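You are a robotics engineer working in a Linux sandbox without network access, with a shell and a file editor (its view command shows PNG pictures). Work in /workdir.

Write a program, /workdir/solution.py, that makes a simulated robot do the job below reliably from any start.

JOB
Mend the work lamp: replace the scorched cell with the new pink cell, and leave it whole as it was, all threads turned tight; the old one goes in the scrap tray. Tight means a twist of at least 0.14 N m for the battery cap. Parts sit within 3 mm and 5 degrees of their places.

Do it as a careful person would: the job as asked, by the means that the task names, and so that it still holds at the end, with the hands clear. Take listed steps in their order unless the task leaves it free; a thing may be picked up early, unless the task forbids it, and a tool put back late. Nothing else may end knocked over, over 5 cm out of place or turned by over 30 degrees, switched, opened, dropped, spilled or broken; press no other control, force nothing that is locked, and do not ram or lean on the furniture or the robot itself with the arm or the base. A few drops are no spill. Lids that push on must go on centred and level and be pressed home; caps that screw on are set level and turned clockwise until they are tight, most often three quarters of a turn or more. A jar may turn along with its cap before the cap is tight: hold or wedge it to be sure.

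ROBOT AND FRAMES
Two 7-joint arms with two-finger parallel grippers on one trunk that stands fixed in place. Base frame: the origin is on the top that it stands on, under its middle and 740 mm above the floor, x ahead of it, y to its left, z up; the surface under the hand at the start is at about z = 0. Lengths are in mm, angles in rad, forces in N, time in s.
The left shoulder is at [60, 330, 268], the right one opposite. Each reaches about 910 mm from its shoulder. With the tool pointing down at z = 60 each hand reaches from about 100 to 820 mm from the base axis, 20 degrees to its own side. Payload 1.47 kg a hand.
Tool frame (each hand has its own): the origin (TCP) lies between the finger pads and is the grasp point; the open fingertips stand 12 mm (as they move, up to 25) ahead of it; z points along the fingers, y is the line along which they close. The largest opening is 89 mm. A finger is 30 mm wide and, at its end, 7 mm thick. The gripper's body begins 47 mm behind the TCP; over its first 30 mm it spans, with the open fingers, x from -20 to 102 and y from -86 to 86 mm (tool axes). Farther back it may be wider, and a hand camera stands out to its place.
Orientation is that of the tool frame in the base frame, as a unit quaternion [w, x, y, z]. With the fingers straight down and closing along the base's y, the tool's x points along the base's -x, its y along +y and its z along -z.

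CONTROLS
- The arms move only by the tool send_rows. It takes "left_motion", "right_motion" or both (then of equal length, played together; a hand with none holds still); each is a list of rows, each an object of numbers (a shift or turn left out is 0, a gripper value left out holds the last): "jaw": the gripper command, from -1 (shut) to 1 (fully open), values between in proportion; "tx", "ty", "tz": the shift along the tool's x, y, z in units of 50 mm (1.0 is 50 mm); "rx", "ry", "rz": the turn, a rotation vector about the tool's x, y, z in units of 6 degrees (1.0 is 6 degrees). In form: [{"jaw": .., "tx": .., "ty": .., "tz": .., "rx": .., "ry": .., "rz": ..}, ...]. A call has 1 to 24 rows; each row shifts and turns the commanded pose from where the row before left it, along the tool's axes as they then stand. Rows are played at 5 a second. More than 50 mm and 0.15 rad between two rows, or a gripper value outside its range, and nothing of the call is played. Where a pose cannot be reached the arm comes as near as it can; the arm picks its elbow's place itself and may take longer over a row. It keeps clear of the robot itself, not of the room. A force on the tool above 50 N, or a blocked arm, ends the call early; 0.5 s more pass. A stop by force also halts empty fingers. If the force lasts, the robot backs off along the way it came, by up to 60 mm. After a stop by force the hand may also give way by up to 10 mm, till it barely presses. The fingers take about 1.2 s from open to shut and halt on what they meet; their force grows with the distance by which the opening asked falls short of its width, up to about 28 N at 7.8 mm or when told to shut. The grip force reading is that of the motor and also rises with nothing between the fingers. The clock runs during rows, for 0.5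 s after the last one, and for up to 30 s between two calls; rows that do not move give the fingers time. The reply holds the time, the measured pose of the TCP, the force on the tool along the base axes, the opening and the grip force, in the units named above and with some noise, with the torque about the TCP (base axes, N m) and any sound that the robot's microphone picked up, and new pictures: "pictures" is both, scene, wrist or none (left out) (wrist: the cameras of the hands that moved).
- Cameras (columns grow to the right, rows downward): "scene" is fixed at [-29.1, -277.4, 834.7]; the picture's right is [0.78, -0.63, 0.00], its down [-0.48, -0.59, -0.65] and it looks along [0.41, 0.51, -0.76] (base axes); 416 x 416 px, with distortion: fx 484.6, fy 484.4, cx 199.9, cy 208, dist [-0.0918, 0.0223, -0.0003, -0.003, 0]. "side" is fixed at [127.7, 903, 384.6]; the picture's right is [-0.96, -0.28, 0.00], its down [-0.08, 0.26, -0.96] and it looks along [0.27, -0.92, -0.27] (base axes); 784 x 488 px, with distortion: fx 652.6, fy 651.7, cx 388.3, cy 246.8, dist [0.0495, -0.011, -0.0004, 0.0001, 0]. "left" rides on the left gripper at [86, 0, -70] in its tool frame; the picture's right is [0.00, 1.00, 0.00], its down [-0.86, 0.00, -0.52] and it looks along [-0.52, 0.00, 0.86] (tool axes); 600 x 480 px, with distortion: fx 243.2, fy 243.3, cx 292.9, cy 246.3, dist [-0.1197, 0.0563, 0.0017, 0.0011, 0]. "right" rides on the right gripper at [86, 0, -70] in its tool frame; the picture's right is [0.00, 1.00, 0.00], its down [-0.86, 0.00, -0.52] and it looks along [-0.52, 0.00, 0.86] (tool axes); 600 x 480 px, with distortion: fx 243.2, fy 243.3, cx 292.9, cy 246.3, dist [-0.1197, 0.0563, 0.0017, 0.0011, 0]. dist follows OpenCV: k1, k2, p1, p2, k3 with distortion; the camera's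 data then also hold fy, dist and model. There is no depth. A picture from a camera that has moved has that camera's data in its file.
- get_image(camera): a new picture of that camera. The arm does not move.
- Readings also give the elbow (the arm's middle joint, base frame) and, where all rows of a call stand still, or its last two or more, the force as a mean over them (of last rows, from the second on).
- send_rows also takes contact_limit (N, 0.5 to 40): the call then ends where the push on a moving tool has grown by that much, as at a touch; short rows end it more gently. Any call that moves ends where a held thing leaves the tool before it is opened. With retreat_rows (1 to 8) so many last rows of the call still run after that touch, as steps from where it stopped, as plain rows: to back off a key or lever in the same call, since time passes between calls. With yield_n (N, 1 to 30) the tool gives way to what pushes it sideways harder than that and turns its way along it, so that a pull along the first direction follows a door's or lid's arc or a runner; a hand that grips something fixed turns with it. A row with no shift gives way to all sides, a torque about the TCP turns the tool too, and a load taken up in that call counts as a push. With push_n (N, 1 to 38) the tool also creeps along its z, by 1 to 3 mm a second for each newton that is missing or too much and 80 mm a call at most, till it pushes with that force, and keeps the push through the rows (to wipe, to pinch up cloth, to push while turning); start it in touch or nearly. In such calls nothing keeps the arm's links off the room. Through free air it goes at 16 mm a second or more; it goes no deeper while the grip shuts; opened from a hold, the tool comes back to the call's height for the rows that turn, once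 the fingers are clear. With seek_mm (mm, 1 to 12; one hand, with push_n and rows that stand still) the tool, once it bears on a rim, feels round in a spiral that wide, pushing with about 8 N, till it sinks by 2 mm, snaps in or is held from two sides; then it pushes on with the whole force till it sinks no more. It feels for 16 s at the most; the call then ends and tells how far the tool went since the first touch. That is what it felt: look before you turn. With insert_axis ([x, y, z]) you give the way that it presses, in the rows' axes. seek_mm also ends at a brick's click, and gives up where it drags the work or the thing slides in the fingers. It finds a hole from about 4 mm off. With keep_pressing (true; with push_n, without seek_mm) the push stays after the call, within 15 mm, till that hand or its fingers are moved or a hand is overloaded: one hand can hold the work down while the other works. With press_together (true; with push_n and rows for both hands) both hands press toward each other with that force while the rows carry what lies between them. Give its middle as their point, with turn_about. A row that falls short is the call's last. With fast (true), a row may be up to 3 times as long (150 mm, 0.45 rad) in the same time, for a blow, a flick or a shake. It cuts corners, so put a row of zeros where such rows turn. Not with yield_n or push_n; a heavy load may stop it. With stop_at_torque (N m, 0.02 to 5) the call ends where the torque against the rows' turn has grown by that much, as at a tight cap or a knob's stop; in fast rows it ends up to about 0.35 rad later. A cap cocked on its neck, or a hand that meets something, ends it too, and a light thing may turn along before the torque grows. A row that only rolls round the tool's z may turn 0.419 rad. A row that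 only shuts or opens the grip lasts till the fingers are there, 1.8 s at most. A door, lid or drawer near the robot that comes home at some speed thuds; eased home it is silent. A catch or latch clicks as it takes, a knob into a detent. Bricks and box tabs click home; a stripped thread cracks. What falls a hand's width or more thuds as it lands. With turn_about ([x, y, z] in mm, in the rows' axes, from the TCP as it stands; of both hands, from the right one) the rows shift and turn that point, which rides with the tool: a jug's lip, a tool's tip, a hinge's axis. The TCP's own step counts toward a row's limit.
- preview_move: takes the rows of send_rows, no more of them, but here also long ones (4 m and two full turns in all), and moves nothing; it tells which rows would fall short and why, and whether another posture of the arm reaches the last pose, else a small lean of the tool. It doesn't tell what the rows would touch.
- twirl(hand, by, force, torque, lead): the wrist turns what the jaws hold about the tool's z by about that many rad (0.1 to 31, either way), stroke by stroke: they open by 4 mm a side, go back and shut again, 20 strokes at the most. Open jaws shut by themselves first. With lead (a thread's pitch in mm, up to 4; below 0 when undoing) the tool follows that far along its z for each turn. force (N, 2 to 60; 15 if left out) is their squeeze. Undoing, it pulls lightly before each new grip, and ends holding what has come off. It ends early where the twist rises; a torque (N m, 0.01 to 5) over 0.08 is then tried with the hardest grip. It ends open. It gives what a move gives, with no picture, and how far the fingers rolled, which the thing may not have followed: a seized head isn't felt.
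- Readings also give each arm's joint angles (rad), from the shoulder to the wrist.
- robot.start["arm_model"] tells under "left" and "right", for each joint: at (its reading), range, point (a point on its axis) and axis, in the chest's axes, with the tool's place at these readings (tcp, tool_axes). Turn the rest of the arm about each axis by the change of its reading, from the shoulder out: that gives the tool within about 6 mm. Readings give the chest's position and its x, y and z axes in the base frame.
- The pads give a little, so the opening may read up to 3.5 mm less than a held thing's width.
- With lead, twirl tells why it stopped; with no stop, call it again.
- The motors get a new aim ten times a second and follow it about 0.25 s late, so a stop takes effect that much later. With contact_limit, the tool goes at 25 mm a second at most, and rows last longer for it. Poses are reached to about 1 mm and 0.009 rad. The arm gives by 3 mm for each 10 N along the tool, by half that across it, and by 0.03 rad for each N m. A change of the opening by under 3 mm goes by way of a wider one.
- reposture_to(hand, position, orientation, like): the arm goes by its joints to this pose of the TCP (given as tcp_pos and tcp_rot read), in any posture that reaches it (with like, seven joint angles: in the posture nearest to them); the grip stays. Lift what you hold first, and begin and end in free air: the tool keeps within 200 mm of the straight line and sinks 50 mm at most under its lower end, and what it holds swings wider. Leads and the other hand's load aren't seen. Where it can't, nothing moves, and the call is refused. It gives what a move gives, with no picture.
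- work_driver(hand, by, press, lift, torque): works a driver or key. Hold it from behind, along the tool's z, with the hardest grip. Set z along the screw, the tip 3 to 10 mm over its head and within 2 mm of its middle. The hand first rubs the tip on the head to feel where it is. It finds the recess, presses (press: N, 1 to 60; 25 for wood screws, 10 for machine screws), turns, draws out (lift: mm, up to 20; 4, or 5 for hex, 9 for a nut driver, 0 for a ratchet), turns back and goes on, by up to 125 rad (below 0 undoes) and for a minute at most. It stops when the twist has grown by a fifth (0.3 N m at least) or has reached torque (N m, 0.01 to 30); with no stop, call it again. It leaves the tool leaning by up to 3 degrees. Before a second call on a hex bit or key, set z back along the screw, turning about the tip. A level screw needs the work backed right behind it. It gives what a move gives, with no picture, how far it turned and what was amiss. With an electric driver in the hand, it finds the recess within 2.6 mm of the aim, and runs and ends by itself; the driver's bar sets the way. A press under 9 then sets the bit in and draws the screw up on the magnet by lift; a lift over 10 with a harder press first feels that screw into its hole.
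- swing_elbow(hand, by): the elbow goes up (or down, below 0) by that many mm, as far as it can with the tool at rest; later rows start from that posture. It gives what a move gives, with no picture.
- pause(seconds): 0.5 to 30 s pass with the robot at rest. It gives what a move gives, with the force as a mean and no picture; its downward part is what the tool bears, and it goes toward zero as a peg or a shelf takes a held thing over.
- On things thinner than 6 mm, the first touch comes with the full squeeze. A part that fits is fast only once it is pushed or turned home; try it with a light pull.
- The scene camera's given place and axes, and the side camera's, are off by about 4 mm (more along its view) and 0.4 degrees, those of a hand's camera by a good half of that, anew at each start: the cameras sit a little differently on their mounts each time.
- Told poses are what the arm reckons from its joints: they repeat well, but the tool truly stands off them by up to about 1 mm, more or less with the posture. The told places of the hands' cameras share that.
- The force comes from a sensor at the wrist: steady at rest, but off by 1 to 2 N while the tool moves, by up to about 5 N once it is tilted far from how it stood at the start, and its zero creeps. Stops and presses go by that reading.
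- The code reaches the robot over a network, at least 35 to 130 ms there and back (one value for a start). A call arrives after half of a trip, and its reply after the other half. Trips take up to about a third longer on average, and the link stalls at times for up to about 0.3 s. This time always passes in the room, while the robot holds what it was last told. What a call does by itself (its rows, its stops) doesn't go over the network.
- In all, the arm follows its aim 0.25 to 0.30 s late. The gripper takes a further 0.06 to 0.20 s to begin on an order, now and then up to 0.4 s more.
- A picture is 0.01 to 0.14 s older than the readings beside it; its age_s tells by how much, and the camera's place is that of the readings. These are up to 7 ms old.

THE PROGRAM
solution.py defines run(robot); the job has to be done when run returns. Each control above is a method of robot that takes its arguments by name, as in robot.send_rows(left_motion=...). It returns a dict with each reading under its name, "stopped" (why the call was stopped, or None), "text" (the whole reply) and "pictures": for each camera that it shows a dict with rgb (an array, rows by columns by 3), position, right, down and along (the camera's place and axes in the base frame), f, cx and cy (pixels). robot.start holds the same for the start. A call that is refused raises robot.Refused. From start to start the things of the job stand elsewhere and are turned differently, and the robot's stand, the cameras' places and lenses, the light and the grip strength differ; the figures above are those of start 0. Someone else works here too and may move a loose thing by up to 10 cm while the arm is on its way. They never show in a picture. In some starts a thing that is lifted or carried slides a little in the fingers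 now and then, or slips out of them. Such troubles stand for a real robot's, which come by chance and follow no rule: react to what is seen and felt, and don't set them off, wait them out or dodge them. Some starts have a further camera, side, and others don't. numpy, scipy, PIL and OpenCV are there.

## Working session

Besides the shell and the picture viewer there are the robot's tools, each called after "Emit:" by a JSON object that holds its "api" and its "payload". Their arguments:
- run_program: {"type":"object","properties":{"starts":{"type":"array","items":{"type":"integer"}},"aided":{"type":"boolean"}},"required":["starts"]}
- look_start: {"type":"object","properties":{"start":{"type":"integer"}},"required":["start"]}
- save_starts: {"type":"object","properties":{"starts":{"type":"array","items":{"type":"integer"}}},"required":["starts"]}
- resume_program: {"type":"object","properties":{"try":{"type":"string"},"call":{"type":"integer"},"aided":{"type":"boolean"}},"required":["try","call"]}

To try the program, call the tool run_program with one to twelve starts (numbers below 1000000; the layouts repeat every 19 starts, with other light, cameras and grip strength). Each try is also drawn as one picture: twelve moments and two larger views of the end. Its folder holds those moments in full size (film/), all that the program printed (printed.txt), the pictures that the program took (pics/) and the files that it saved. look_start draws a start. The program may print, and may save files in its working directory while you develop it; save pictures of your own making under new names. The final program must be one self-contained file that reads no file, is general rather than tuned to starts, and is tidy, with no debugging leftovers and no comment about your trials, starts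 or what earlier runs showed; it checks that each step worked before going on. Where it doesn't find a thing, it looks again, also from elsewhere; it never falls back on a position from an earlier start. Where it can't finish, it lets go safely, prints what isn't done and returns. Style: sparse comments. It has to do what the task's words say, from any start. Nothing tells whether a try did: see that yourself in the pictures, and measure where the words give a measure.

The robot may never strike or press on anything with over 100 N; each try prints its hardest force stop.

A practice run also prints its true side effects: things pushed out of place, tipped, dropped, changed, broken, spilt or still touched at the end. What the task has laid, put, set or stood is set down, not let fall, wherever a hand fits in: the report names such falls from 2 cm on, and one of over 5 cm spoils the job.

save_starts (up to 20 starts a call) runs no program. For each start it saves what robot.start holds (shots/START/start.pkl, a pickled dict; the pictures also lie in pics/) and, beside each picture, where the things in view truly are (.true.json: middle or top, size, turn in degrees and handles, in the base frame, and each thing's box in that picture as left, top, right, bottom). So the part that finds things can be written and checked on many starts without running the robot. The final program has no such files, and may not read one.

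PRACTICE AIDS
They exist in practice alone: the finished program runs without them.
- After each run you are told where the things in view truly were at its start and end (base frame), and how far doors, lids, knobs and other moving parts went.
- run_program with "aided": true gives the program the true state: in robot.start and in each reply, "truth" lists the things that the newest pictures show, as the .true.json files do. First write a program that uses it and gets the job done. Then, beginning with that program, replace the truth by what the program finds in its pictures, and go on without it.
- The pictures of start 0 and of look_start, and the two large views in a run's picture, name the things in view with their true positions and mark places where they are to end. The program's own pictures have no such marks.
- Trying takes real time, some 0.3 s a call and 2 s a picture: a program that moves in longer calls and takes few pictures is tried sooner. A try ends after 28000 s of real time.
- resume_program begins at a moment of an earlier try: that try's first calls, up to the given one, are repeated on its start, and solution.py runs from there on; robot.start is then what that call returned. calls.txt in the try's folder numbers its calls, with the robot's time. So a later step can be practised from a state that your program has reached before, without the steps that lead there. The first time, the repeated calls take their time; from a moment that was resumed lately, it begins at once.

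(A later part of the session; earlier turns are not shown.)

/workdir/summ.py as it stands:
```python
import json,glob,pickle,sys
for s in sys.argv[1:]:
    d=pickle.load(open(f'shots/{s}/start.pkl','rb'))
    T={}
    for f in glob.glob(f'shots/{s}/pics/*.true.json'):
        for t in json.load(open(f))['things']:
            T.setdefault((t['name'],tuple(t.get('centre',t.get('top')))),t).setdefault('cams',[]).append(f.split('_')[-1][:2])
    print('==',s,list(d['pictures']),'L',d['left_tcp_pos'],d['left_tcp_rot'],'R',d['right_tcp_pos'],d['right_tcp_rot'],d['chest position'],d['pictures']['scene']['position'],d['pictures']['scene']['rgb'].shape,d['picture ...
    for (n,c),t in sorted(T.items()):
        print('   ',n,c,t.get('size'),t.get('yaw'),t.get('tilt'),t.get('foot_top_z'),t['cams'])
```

Emit:
{"api": "run_program", "payload": {"starts": [37,38,39,40,41,42,43,44,45,46,47,48], "aided": true}}

```text
start 37: the program ran to its end; ended at 398 s after 237 calls; force stops 0; side effects: none; picture: runs/013_start37/film.png
truly, at the start (base frame, mm): pink cell middle [260.0, -151.0, 45.0], turned -61.0 degrees; battery cap middle [322.0, 20.0, 79.0], turned -90.0 degrees; scrap tin top [352.0, 217.0, 14.0], turned -90.0 degrees; scrap tray middle [352.0, 217.0, 25.0], turned -90.0 degrees; work lamp middle [320.0, 42.0, 40.0], turned -90.0 degrees; work lamp leaflet middle [638.0, 99.0, 133.0], turned -87.0 degrees; repair board middle [367.0, 42.0, 13.0], turned -90.0 degrees; folded t-shirt middle [318.0, 485.0, 52.0], turned -90.0 degrees; folded t-shirt middle [322.0, 480.0, 31.0], turned -89.0 degrees; folded t-shirt middle [325.0, 484.0, 10.0], turned -91.0 degrees; blue t-shirt middle [329.0, -401.0, 25.0], its own corners (two of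 the hem, then the upper outer ends) [[328.0, -315.0, 2.0], [296.0, -399.0, 14.0], [428.0, -378.0, 1.0], [255.0, -385.0, 1.0]], the middle of its top edge [416.0, -467.0, 3.0], 19% lying open
truly, at the end (base frame, mm): pink cell middle [321.0, 20.0, 53.0], turned -61.0 degrees; battery cap middle [322.0, 20.0, 79.0], turned 21.0 degrees; scorched cell middle [353.0, 226.0, 25.0], turned -148.0 degrees; scrap tin top [352.0, 218.0, 14.0], turned -90.0 degrees; scrap tray middle [352.0, 218.0, 25.0], turned -90.0 degrees; work lamp middle [320.0, 42.0, 40.0], turned -90.0 degrees; repair board middle [367.0, 43.0, 13.0], turned -90.0 degrees; folded t-shirt middle [318.0, 485.0, 52.0], turned -90.0 degrees; folded t-shirt middle [322.0, 480.0, 31.0], turned -89.0 degrees; folded t-shirt middle [325.0, 484.0, 10.0], turned -91.0 degrees; work lamp leaflet middle [638.0, 99.0, 133.0], turned -87.0 degrees
The lamp is mended.

start 38: the program ran to its end; ended at 399 s after 237 calls; force stops 0; side effects: none; picture: runs/013_start38/film.png
truly, at the start (base frame, mm): pink cell middle [419.0, -103.0, 45.0], turned 105.0 degrees; battery cap middle [322.0, 70.0, 79.0], turned -90.0 degrees; scrap tin top [352.0, 267.0, 14.0], turned -90.0 degrees; scrap tray middle [352.0, 267.0, 25.0], turned -90.0 degrees; work lamp middle [320.0, 92.0, 40.0], turned -90.0 degrees; folded t-shirt middle [317.0, 535.0, 52.0], turned -90.0 degrees; folded t-shirt middle [322.0, 530.0, 31.0], turned -89.0 degrees; work lamp leaflet middle [646.0, 214.0, 133.0], turned -90.0 degrees; repair board middle [367.0, 92.0, 13.0], turned -90.0 degrees; folded t-shirt middle [325.0, 534.0, 10.0], turned -91.0 degrees
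truly, at the end (base frame, mm): pink cell middle [319.0, 72.0, 53.0], turned 112.0 degrees; battery cap middle [319.0, 72.0, 79.0], turned 10.0 degrees; scorched cell middle [346.0, 279.0, 25.0], turned -146.0 degrees; scrap tin top [352.0, 267.0, 14.0], turned -90.0 degrees; scrap tray middle [352.0, 267.0, 25.0], turned -90.0 degrees; work lamp middle [318.0, 94.0, 40.0], turned -90.0 degrees; repair board middle [367.0, 92.0, 13.0], turned -90.0 degrees; folded t-shirt middle [317.0, 535.0, 52.0], turned -90.0 degrees; folded t-shirt middle [322.0, 530.0, 31.0], turned -89.0 degrees; folded t-shirt middle [325.0, 534.0, 10.0], turned -91.0 degrees; work lamp leaflet middle [646.0, 214.0, 133.0], turned -90.0 degrees
The lamp is mended.

start 39: the program ran to its end; ended at 388 s after 234 calls; force stops 0; side effects: none; picture: runs/013_start39/film.png
truly, at the start (base frame, mm): pink cell middle [371.0, -210.0, 45.0], turned -125.0 degrees; battery cap middle [322.0, -30.0, 79.0], turned -90.0 degrees; scrap tin top [352.0, 167.0, 14.0], turned -90.0 degrees; scrap tray middle [352.0, 167.0, 25.0], turned -90.0 degrees; work lamp middle [321.0, -8.0, 40.0], turned -90.0 degrees; repair board middle [367.0, -8.0, 13.0], turned -90.0 degrees; work lamp leaflet middle [629.0, 48.0, 133.0], turned -96.0 degrees; blue t-shirt middle [329.0, -450.0, 25.0], its own corners (two of the hem, then the upper outer ends) [[328.0, -365.0, 2.0], [296.0, -449.0, 14.0], [429.0, -428.0, 1.0], [255.0, -435.0, 1.0]], the middle of its top edge [416.0, -517.0, 3.0], 19% lying open; folded t-shirt middle [317.0, 435.0, 52.0], turned -90.0 degrees; folded t-shirt middle [322.0, 430.0, 31.0], turned -89.0 degrees; folded t-shirt middle [325.0, 434.0, 10.0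], turned -91.0 degrees
truly, at the end (base frame, mm): pink cell middle [321.0, -30.0, 53.0], turned -107.0 degrees; battery cap middle [321.0, -30.0, 79.0], turned 20.0 degrees; scorched cell middle [346.0, 160.0, 25.0], turned -150.0 degrees; scrap tin top [352.0, 167.0, 14.0], turned -90.0 degrees; scrap tray middle [352.0, 167.0, 25.0], turned -90.0 degrees; work lamp middle [319.0, -8.0, 40.0], turned -90.0 degrees; repair board middle [367.0, -8.0, 13.0], turned -90.0 degrees; folded t-shirt middle [317.0, 435.0, 52.0], turned -90.0 degrees; folded t-shirt middle [322.0, 430.0, 31.0], turned -89.0 degrees; folded t-shirt middle [325.0, 434.0, 10.0], turned -91.0 degrees; work lamp leaflet middle [629.0, 48.0, 133.0], turned -96.0 degrees
The lamp is mended.

start 40: the program ran to its end; ended at 398 s after 247 calls; force stops 0; side effects: none; picture: runs/013_start40/film.png
truly, at the start (base frame, mm): pink cell middle [253.0, -131.0, 45.0], turned -170.0 degrees; battery cap middle [322.0, -30.0, 79.0], turned -90.0 degrees; scrap tin top [352.0, 167.0, 14.0], turned -90.0 degrees; scrap tray middle [352.0, 167.0, 25.0], turned -90.0 degrees; work lamp middle [320.0, -8.0, 40.0], turned -90.0 degrees; repair board middle [367.0, -8.0, 13.0], turned -90.0 degrees; work lamp leaflet middle [616.0, -41.0, 133.0], turned -90.0 degrees; folded t-shirt middle [318.0, 435.0, 52.0], turned -90.0 degrees; folded t-shirt middle [322.0, 430.0, 31.0], turned -89.0 degrees; blue t-shirt middle [329.0, -451.0, 25.0], its own corners (two of the hem, then the upper outer ends) [[328.0, -365.0, 2.0], [296.0, -449.0, 14.0], [428.0, -428.0, 1.0], [255.0, -435.0, 1.0]], the middle of its top edge [416.0, -517.0, 3.0], 19% lying open; folded t-shirt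 middle [325.0, 434.0, 10.0], turned -91.0 degrees
truly, at the end (base frame, mm): pink cell middle [320.0, -29.0, 53.0], turned -169.0 degrees; battery cap middle [321.0, -29.0, 79.0], turned 21.0 degrees; scorched cell middle [347.0, 173.0, 25.0], turned -150.0 degrees; scrap tin top [352.0, 168.0, 14.0], turned -90.0 degrees; scrap tray middle [352.0, 168.0, 25.0], turned -90.0 degrees; work lamp middle [319.0, -7.0, 40.0], turned -89.0 degrees; repair board middle [367.0, -7.0, 13.0], turned -90.0 degrees; folded t-shirt middle [318.0, 435.0, 52.0], turned -90.0 degrees; folded t-shirt middle [322.0, 430.0, 31.0], turned -89.0 degrees; folded t-shirt middle [325.0, 434.0, 10.0], turned -91.0 degrees; work lamp leaflet middle [616.0, -41.0, 133.0], turned -90.0 degrees
Setback: stopped in row 1 (right hand): the held thing left the tool; the commanded pose is now the measured one
The lamp is mended.

start 41: the program ran to its end; ended at 394 s after 240 calls; force stops 0; side effects: none; picture: runs/013_start41/film.png
truly, at the start (base frame, mm): pink cell middle [407.0, -199.0, 45.0], turned 137.0 degrees; battery cap middle [322.0, 20.0, 79.0], turned -90.0 degrees; scrap tin top [352.0, 217.0, 14.0], turned -90.0 degrees; scrap tray middle [352.0, 217.0, 25.0], turned -90.0 degrees; work lamp leaflet middle [638.0, 146.0, 133.0], turned -88.0 degrees; work lamp middle [320.0, 42.0, 40.0], turned -90.0 degrees; folded t-shirt middle [317.0, 485.0, 52.0], turned -90.0 degrees; repair board middle [367.0, 42.0, 13.0], turned -90.0 degrees; folded t-shirt middle [322.0, 480.0, 31.0], turned -89.0 degrees; blue t-shirt middle [329.0, -400.0, 25.0], its own corners (two of the hem, then the upper outer ends) [[328.0, -315.0, 2.0], [296.0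, -399.0, 14.0], [429.0, -378.0, 1.0], [255.0, -385.0, 1.0]], the middle of its top edge [416.0, -467.0, 3.0], 19% lying open; folded t-shirt middle [325.0, 484.0, 10.0], turned -91.0 degrees; teal t-shirt middle [590.0, -481.0, 25.0], its own corners (two of the hem, then the upper outer ends) [[504.0, -482.0, 2.0], [588.0, -514.0, 14.0], [568.0, -382.0, 1.0], [574.0, -554.0, 1.0]], the middle of its top edge [656.0, -394.0, 3.0], 19% lying open
truly, at the end (base frame, mm): pink cell middle [321.0, 20.0, 53.0], turned 155.0 degrees; battery cap middle [321.0, 20.0, 79.0], turned 14.0 degrees; scorched cell middle [346.0, 224.0, 25.0], turned -148.0 degrees; scrap tin top [352.0, 217.0, 14.0], turned -90.0 degrees; scrap tray middle [352.0, 217.0, 25.0], turned -90.0 degrees; work lamp middle [319.0, 42.0, 40.0], turned -89.0 degrees; repair board middle [367.0, 42.0, 13.0], turned -90.0 degrees; folded t-shirt middle [317.0, 485.0, 52.0], turned -90.0 degrees; folded t-shirt middle [322.0, 480.0, 31.0], turned -89.0 degrees; work lamp leaflet middle [638.0, 146.0, 133.0], turned -88.0 degrees; folded t-shirt middle [325.0, 484.0, 10.0], turned -91.0 degrees
The lamp is mended.

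start 42: the program ran to its end; ended at 383 s after 238 calls; force stops 0; side effects: none; picture: runs/013_start42/film.png
truly, at the start (base frame, mm): pink cell middle [320.0, -169.0, 45.0], turned -145.0 degrees; battery cap middle [322.0, 20.0, 79.0], turned -90.0 degrees; scrap tin top [352.0, 217.0, 14.0], turned -90.0 degrees; work lamp middle [320.0, 42.0, 40.0], turned -90.0 degrees; repair board middle [367.0, 42.0, 13.0], turned -90.0 degrees; scrap tray middle [352.0, 217.0, 25.0], turned -90.0 degrees; work lamp leaflet middle [607.0, 150.0, 133.0], turned -91.0 degrees; blue t-shirt middle [329.0, -401.0, 25.0], its own corners (two of the hem, then the upper outer ends) [[328.0, -315.0, 2.0], [296.0, -399.0, 14.0], [428.0, -378.0, 1.0], [255.0, -385.0, 1.0]], the middle of its top edge [416.0, -467.0, 3.0], 19% lying open; folded t-shirt middle [318.0, 485.0, 52.0], turned -90.0 degrees
truly, at the end (base frame, mm): pink cell middle [322.0, 19.0, 53.0], turned -138.0 degrees; battery cap middle [322.0, 19.0, 79.0], turned 20.0 degrees; scorched cell middle [340.0, 213.0, 25.0], turned 41.0 degrees; scrap tin top [352.0, 217.0, 14.0], turned -90.0 degrees; scrap tray middle [352.0, 217.0, 25.0], turned -90.0 degrees; work lamp middle [321.0, 41.0, 40.0], turned -91.0 degrees; repair board middle [367.0, 42.0, 13.0], turned -90.0 degrees; work lamp leaflet middle [607.0, 150.0, 133.0], turned -91.0 degrees; folded t-shirt middle [318.0, 485.0, 52.0], turned -90.0 degrees; folded t-shirt middle [322.0, 480.0, 31.0], turned -89.0 degrees; folded t-shirt middle [325.0, 484.0, 10.0], turned -91.0 degrees
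The lamp is mended.

start 43: the program ran to its end; ended at 381 s after 235 calls; force stops 0; side effects: none; picture: runs/013_start43/film.png
truly, at the start (base frame, mm): pink cell middle [263.0, -173.0, 45.0], turned -49.0 degrees; battery cap middle [322.0, -30.0, 79.0], turned -90.0 degrees; scrap tin top [352.0, 167.0, 14.0], turned -90.0 degrees; scrap tray middle [352.0, 167.0, 25.0], turned -90.0 degrees; work lamp leaflet middle [644.0, 65.0, 133.0], turned -91.0 degrees; work lamp middle [320.0, -8.0, 40.0], turned -90.0 degrees; repair board middle [367.0, -8.0, 13.0], turned -90.0 degrees; folded t-shirt middle [318.0, 435.0, 52.0], turned -90.0 degrees; folded t-shirt middle [322.0, 430.0, 31.0], turned -89.0 degrees; folded t-shirt middle [325.0, 434.0, 10.0], turned -91.0 degrees; blue t-shirt middle [329.0, -451.0, 25.0], its own corners (two of the hem, then the upper outer ends) [[328.0, -365.0, 2.0], [296.0, -449.0, 14.0], [428.0, -428.0, 1.0], [255.0, -435.0, 1.0]], the middle of its top edge [416.0, -517.0, 3.0], 19% lying open
truly, at the end (base frame, mm): pink cell middle [320.0, -31.0, 53.0], turned -47.0 degrees; battery cap middle [321.0, -31.0, 79.0], turned 23.0 degrees; scorched cell middle [321.0, 167.0, 24.0], turned 30.0 degrees; scrap tin top [352.0, 167.0, 14.0], turned -90.0 degrees; scrap tray middle [352.0, 167.0, 25.0], turned -90.0 degrees; work lamp middle [319.0, -9.0, 40.0], turned -90.0 degrees; repair board middle [367.0, -8.0, 13.0], turned -90.0 degrees; folded t-shirt middle [318.0, 435.0, 52.0], turned -90.0 degrees; folded t-shirt middle [322.0, 430.0, 31.0], turned -89.0 degrees; folded t-shirt middle [325.0, 434.0, 10.0], turned -91.0 degrees; work lamp leaflet middle [644.0, 65.0, 133.0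], turned -91.0 degrees
The lamp is mended.

start 44: the program ran to its end; ended at 419 s after 257 calls; force stops 0; side effects: none; picture: runs/013_start44/film.png
truly, at the start (base frame, mm): pink cell middle [283.0, -89.0, 45.0], turned -144.0 degrees; battery cap middle [272.0, 20.0, 79.0], turned -90.0 degrees; scrap tin top [302.0, 217.0, 14.0], turned -90.0 degrees; work lamp leaflet middle [574.0, -57.0, 133.0], turned -84.0 degrees; scrap tray middle [302.0, 217.0, 25.0], turned -90.0 degrees; work lamp middle [270.0, 42.0, 40.0], turned -90.0 degrees; repair board middle [317.0, 42.0, 13.0], turned -90.0 degrees; folded t-shirt middle [267.0, 485.0, 52.0], turned -90.0 degrees; folded t-shirt middle [272.0, 480.0, 31.0], turned -89.0 degrees
truly, at the end (base frame, mm): pink cell middle [271.0, 20.0, 53.0], turned -145.0 degrees; battery cap middle [271.0, 20.0, 79.0], turned 3.0 degrees; scorched cell middle [306.0, 231.0, 24.0], turned -142.0 degrees; scrap tin top [302.0, 218.0, 14.0], turned -90.0 degrees; scrap tray middle [302.0, 218.0, 25.0], turned -90.0 degrees; work lamp middle [270.0, 42.0, 40.0], turned -91.0 degrees; repair board middle [317.0, 43.0, 13.0], turned -90.0 degrees; folded t-shirt middle [267.0, 485.0, 52.0], turned -90.0 degrees; folded t-shirt middle [272.0, 480.0, 31.0], turned -89.0 degrees; folded t-shirt middle [275.0, 484.0, 10.0], turned -91.0 degrees; work lamp leaflet middle [574.0, -57.0, 133.0], turned -84.0 degrees
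The lamp is mended.

start 45: the program ran to its end; ended at 408 s after 251 calls; force stops 0; side effects: none; picture: runs/013_start45/film.png
truly, at the start (base frame, mm): pink cell middle [383.0, -156.0, 45.0], turned 137.0 degrees; battery cap middle [322.0, -30.0, 79.0], turned -90.0 degrees; scrap tin top [352.0, 167.0, 14.0], turned -90.0 degrees; scrap tray middle [352.0, 167.0, 25.0], turned -90.0 degrees; work lamp leaflet middle [621.0, -1.0, 133.0], turned -94.0 degrees; work lamp middle [320.0, -8.0, 40.0], turned -90.0 degrees; repair board middle [367.0, -8.0, 13.0], turned -90.0 degrees; folded t-shirt middle [318.0, 435.0, 52.0], turned -90.0 degrees; folded t-shirt middle [322.0, 430.0, 31.0], turned -89.0 degrees; folded t-shirt middle [325.0, 434.0, 10.0], turned -91.0 degrees
truly, at the end (base frame, mm): pink cell middle [320.0, -30.0, 53.0], turned 149.0 degrees; battery cap middle [320.0, -30.0, 79.0], turned 24.0 degrees; scorched cell middle [338.0, 178.0, 25.0], turned -148.0 degrees; scrap tin top [352.0, 167.0, 14.0], turned -90.0 degrees; scrap tray middle [352.0, 167.0, 25.0], turned -90.0 degrees; work lamp middle [319.0, -8.0, 40.0], turned -89.0 degrees; repair board middle [367.0, -8.0, 13.0], turned -90.0 degrees; folded t-shirt middle [318.0, 435.0, 52.0], turned -90.0 degrees; folded t-shirt middle [322.0, 430.0, 31.0], turned -89.0 degrees; folded t-shirt middle [325.0, 434.0, 10.0], turned -91.0 degrees; work lamp leaflet middle [621.0, -1.0, 133.0], turned -94.0 degrees
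Setback: stopped in row 4 (right hand): the held thing left the tool; the commanded pose is now the measured one
The lamp is mended.

start 46: the program ran to its end; ended at 389 s after 240 calls; force stops 0; side effects: none; picture: runs/013_start46/film.png
truly, at the start (base frame, mm): pink cell middle [365.0, -179.0, 45.0], turned -21.0 degrees; battery cap middle [322.0, 20.0, 79.0], turned -90.0 degrees; scrap tin top [352.0, 217.0, 14.0], turned -90.0 degrees; work lamp leaflet middle [614.0, 89.0, 133.0], turned -89.0 degrees; work lamp middle [320.0, 42.0, 40.0], turned -90.0 degrees; repair board middle [367.0, 42.0, 13.0], turned -90.0 degrees; scrap tray middle [352.0, 217.0, 25.0], turned -90.0 degrees; blue t-shirt middle [329.0, -400.0, 25.0], its own corners (two of the hem, then the upper outer ends) [[328.0, -315.0, 2.0], [296.0, -399.0, 14.0], [429.0, -378.0, 1.0], [255.0, -385.0, 1.0]], the middle of its top edge [416.0, -467.0, 3.0], 19% lying open; folded t-shirt middle [317.0, 485.0, 52.0], turned -90.0 degrees; folded t-shirt middle [322.0, 480.0, 31.0], turned -89.0 degrees; folded t-shirt middle [325.0, 484.0, 10.0], turned -91.0 degrees
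truly, at the end (base frame, mm): pink cell middle [320.0, 20.0, 53.0], turned -10.0 degrees; battery cap middle [321.0, 20.0, 79.0], turned 14.0 degrees; scorched cell middle [350.0, 219.0, 25.0], turned -147.0 degrees; scrap tin top [352.0, 217.0, 14.0], turned -90.0 degrees; scrap tray middle [352.0, 217.0, 25.0], turned -90.0 degrees; work lamp middle [318.0, 42.0, 40.0], turned -88.0 degrees; repair board middle [367.0, 42.0, 13.0], turned -90.0 degrees; folded t-shirt middle [317.0, 485.0, 52.0], turned -90.0 degrees; folded t-shirt middle [322.0, 480.0, 31.0], turned -89.0 degrees; work lamp leaflet middle [614.0, 89.0, 133.0], turned -89.0 degrees; folded t-shirt middle [325.0, 484.0, 10.0], turned -91.0 degrees
The lamp is mended.

start 47: the program ran to its end; ended at 423 s after 260 calls; force stops 0; side effects: none; picture: runs/013_start47/film.png
truly, at the start (base frame, mm): pink cell middle [231.0, -133.0, 45.0], turned 123.0 degrees; battery cap middle [272.0, 70.0, 79.0], turned -90.0 degrees; scrap tin top [302.0, 267.0, 14.0], turned -90.0 degrees; work lamp leaflet middle [589.0, 11.0, 133.0], turned -92.0 degrees; scrap tray middle [302.0, 267.0, 25.0], turned -90.0 degrees; work lamp middle [270.0, 92.0, 40.0], turned -90.0 degrees; repair board middle [317.0, 92.0, 13.0], turned -90.0 degrees; folded t-shirt middle [268.0, 535.0, 52.0], turned -90.0 degrees; folded t-shirt middle [272.0, 530.0, 31.0], turned -89.0 degrees; folded t-shirt middle [275.0, 534.0, 10.0], turned -91.0 degrees
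truly, at the end (base frame, mm): pink cell middle [271.0, 70.0, 53.0], turned 120.0 degrees; battery cap middle [271.0, 70.0, 79.0], turned -7.0 degrees; scorched cell middle [293.0, 269.0, 25.0], turned -142.0 degrees; scrap tin top [302.0, 267.0, 14.0], turned -90.0 degrees; scrap tray middle [302.0, 267.0, 25.0], turned -90.0 degrees; work lamp middle [270.0, 92.0, 40.0], turned -90.0 degrees; repair board middle [317.0, 92.0, 13.0], turned -90.0 degrees; folded t-shirt middle [268.0, 535.0, 52.0], turned -90.0 degrees; folded t-shirt middle [272.0, 530.0, 31.0], turned -89.0 degrees; folded t-shirt middle [275.0, 534.0, 10.0], turned -91.0 degrees; work lamp leaflet middle [589.0, 11.0, 133.0], turned -92.0 degrees
Setback: stopped in row 15 (right hand): the held thing left the tool; the commanded pose is now the measured one
The lamp is mended.

start 48: the program ran to its end; ended at 398 s after 236 calls; force stops 0; side effects: none; picture: runs/013_start48/film.png
truly, at the start (base frame, mm): pink cell middle [313.0, -135.0, 45.0], turned 143.0 degrees; battery cap middle [322.0, 20.0, 79.0], turned -90.0 degrees; scrap tin top [352.0, 217.0, 14.0], turned -90.0 degrees; work lamp leaflet middle [627.0, -37.0, 133.0], turned -93.0 degrees; work lamp middle [320.0, 42.0, 40.0], turned -90.0 degrees; repair board middle [367.0, 42.0, 13.0], turned -90.0 degrees; scrap tray middle [352.0, 217.0, 25.0], turned -90.0 degrees; blue t-shirt middle [329.0, -400.0, 25.0], its own corners (two of the hem, then the upper outer ends) [[328.0, -315.0, 2.0], [296.0, -399.0, 14.0], [429.0, -378.0, 1.0], [255.0, -385.0, 1.0]], the middle of its top edge [416.0, -467.0, 3.0], 19% lying open; teal t-shirt middle [590.0, -481.0, 25.0], its own corners (two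 of the hem, then the upper outer ends) [[504.0, -482.0, 2.0], [588.0, -514.0, 14.0], [568.0, -382.0, 1.0], [574.0, -554.0, 1.0]], the middle of its top edge [656.0, -394.0, 3.0], 19% lying open
truly, at the end (base frame, mm): pink cell middle [322.0, 20.0, 53.0], turned 146.0 degrees; battery cap middle [321.0, 21.0, 79.0], turned 14.0 degrees; scorched cell middle [349.0, 225.0, 25.0], turned -147.0 degrees; scrap tin top [352.0, 218.0, 14.0], turned -90.0 degrees; scrap tray middle [352.0, 218.0, 25.0], turned -90.0 degrees; work lamp middle [320.0, 43.0, 40.0], turned -90.0 degrees; repair board middle [367.0, 43.0, 13.0], turned -90.0 degrees; folded t-shirt middle [317.0, 485.0, 52.0], turned -90.0 degrees; folded t-shirt middle [322.0, 480.0, 31.0], turned -89.0 degrees; folded t-shirt middle [325.0, 484.0, 10.0], turned -91.0 degrees; work lamp leaflet middle [627.0, -37.0, 133.0], turned -93.0 degrees
The lamp is mended.
```

```bash
cd /workdir && ls && wc -l src/*.py && cat build.sh && python dev/summ.py '013_*'
```

```text
build.sh
dev
lg.sh
lt.sh
mont.py
pics
runs
shots
solution.py
src
src_v1
start0
summ.py
v
  568 src/a_vision.py
  193 src/b_hand.py
  573 src/c_job.py
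 1334 total
#!/bin/bash
cd /workdir
if [ "$1" = final ]; then cat src/*.py > solution.py; else cat src/*.py dev/wrap.py $@ > solution.py; fi
python -c "import ast;ast.parse(open('solution.py').read())"; wc -l solution.py
013_start37 [1, 17, 2, 73, 22, 26, 96] taps 1 twist -0.23 0.25 F 15 104:sc[-1 0 46]1 129:pi[1 0 44] 153:ba[1 -1 18] 182:lamp[0 0 2] 218:pi[-1 0 46] 218:ba[0 0 20] 226:lamp[0 0 -2]
013_start38 [1, 17, 2, 73, 22, 26, 96] taps 1 twist -0.25 0.22 F 15 104:sc[1 0 45]1 129:pi[-1 1 44] 153:ba[0 1 17] 217:lamp[-1 0 3] 218:pi[-1 0 44] 218:ba[0 0 18] 220:lamp[-2 1 -2]
013_start39 [1, 17, 2, 72, 22, 25, 95] taps 1 twist -0.24 0.23 F 15 103:sc[-1 0 45]1 127:pi[-1 0 44]1 151:ba[0 -1 18] 215:lamp[-1 0 3] 216:pi[-1 0 47] 216:ba[0 0 21] 218:lamp[-1 0 -2]
013_start40 [1, 17, 2, 72, 32, 3, 26, 94] taps 1 twist -0.24 0.21 F 17 116:sc[0 1 45]1 141:pi[1 0 45] 165:ba[0 1 17] 229:lamp[-2 0 3] 230:pi[0 0 46] 230:ba[0 0 20] 236:lamp[1 1 -2]
013_start41 [1, 17, 2, 72, 21, 31, 96] taps 1 twist -0.25 0.24 F 15 103:sc[0 -1 45]1 132:pi[-2 -1 44]1 156:ba[-1 -1 18] 220:lamp[-1 -1 2] 221:pi[-1 1 47] 221:ba[-1 1 21]
013_start42 [1, 17, 2, 73, 22, 25, 98] taps 1 twist -0.25 0.25 F 15 104:sc[1 0 45]1 128:pi[1 -1 44] 152:ba[2 0 15] 203:lamp[2 1 0] 216:lamp[-1 -1 2] 217:pi[-1 0 46] 217:ba[-1 0 20] 219:lamp[0 -1 -2]
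013_start43 [1, 17, 2, 72, 22, 26, 95] taps 1 twist -0.25 0.21 F 17 103:sc[-2 0 46]1 128:pi[-2 1 45] 152:ba[0 0 18] 189:lamp[1 -1 -2] 216:lamp[-1 0 2] 217:pi[0 0 44] 217:ba[0 0 18]
013_start44 [1, 17, 2, 72, 22, 38, 105] taps 4 twist -0.24 0.24 F 16 103:sc[-1 -1 44]1 128:pi[-1 -1 44] 164:ba[0 0 18] 229:pi[-1 1 47] 229:ba[-1 0 21]
013_start45 [1, 17, 2, 72, 31, 3, 30, 95] taps 2 twist -0.25 0.22 F 17 115:sc[0 0 44]1 140:pi[-1 0 45]1 168:ba[-2 0 12] 232:lamp[-1 -1 2] 233:pi[0 0 47] 233:ba[0 0 21]
013_start46 [1, 17, 2, 72, 22, 30, 96] taps 2 twist -0.25 0.22 F 17 67:lamp[-1 -1 3] 103:sc[0 0 45] 128:pi[0 0 46] 156:ba[0 0 17] 221:pi[-1 0 44] 221:ba[-1 0 18]
013_start47 [1, 17, 2, 73, 22, 47, 3, 95] taps 1 twist -0.23 0.21 F 14 67:lamp[-1 0 2] 104:sc[0 0 45]1 153:pi[0 0 45] 177:ba[1 0 17] 242:pi[-1 -1 44] 242:ba[0 -1 18] 249:lamp[1 0 -2]
013_start48 [1, 17, 2, 72, 22, 25, 97] taps 1 twist -0.2 0.24 F 17 103:sc[0 0 46] 127:pi[-1 0 44]1 151:ba[-1 0 18] 216:pi[0 1 46] 216:ba[-1 0 20]
```

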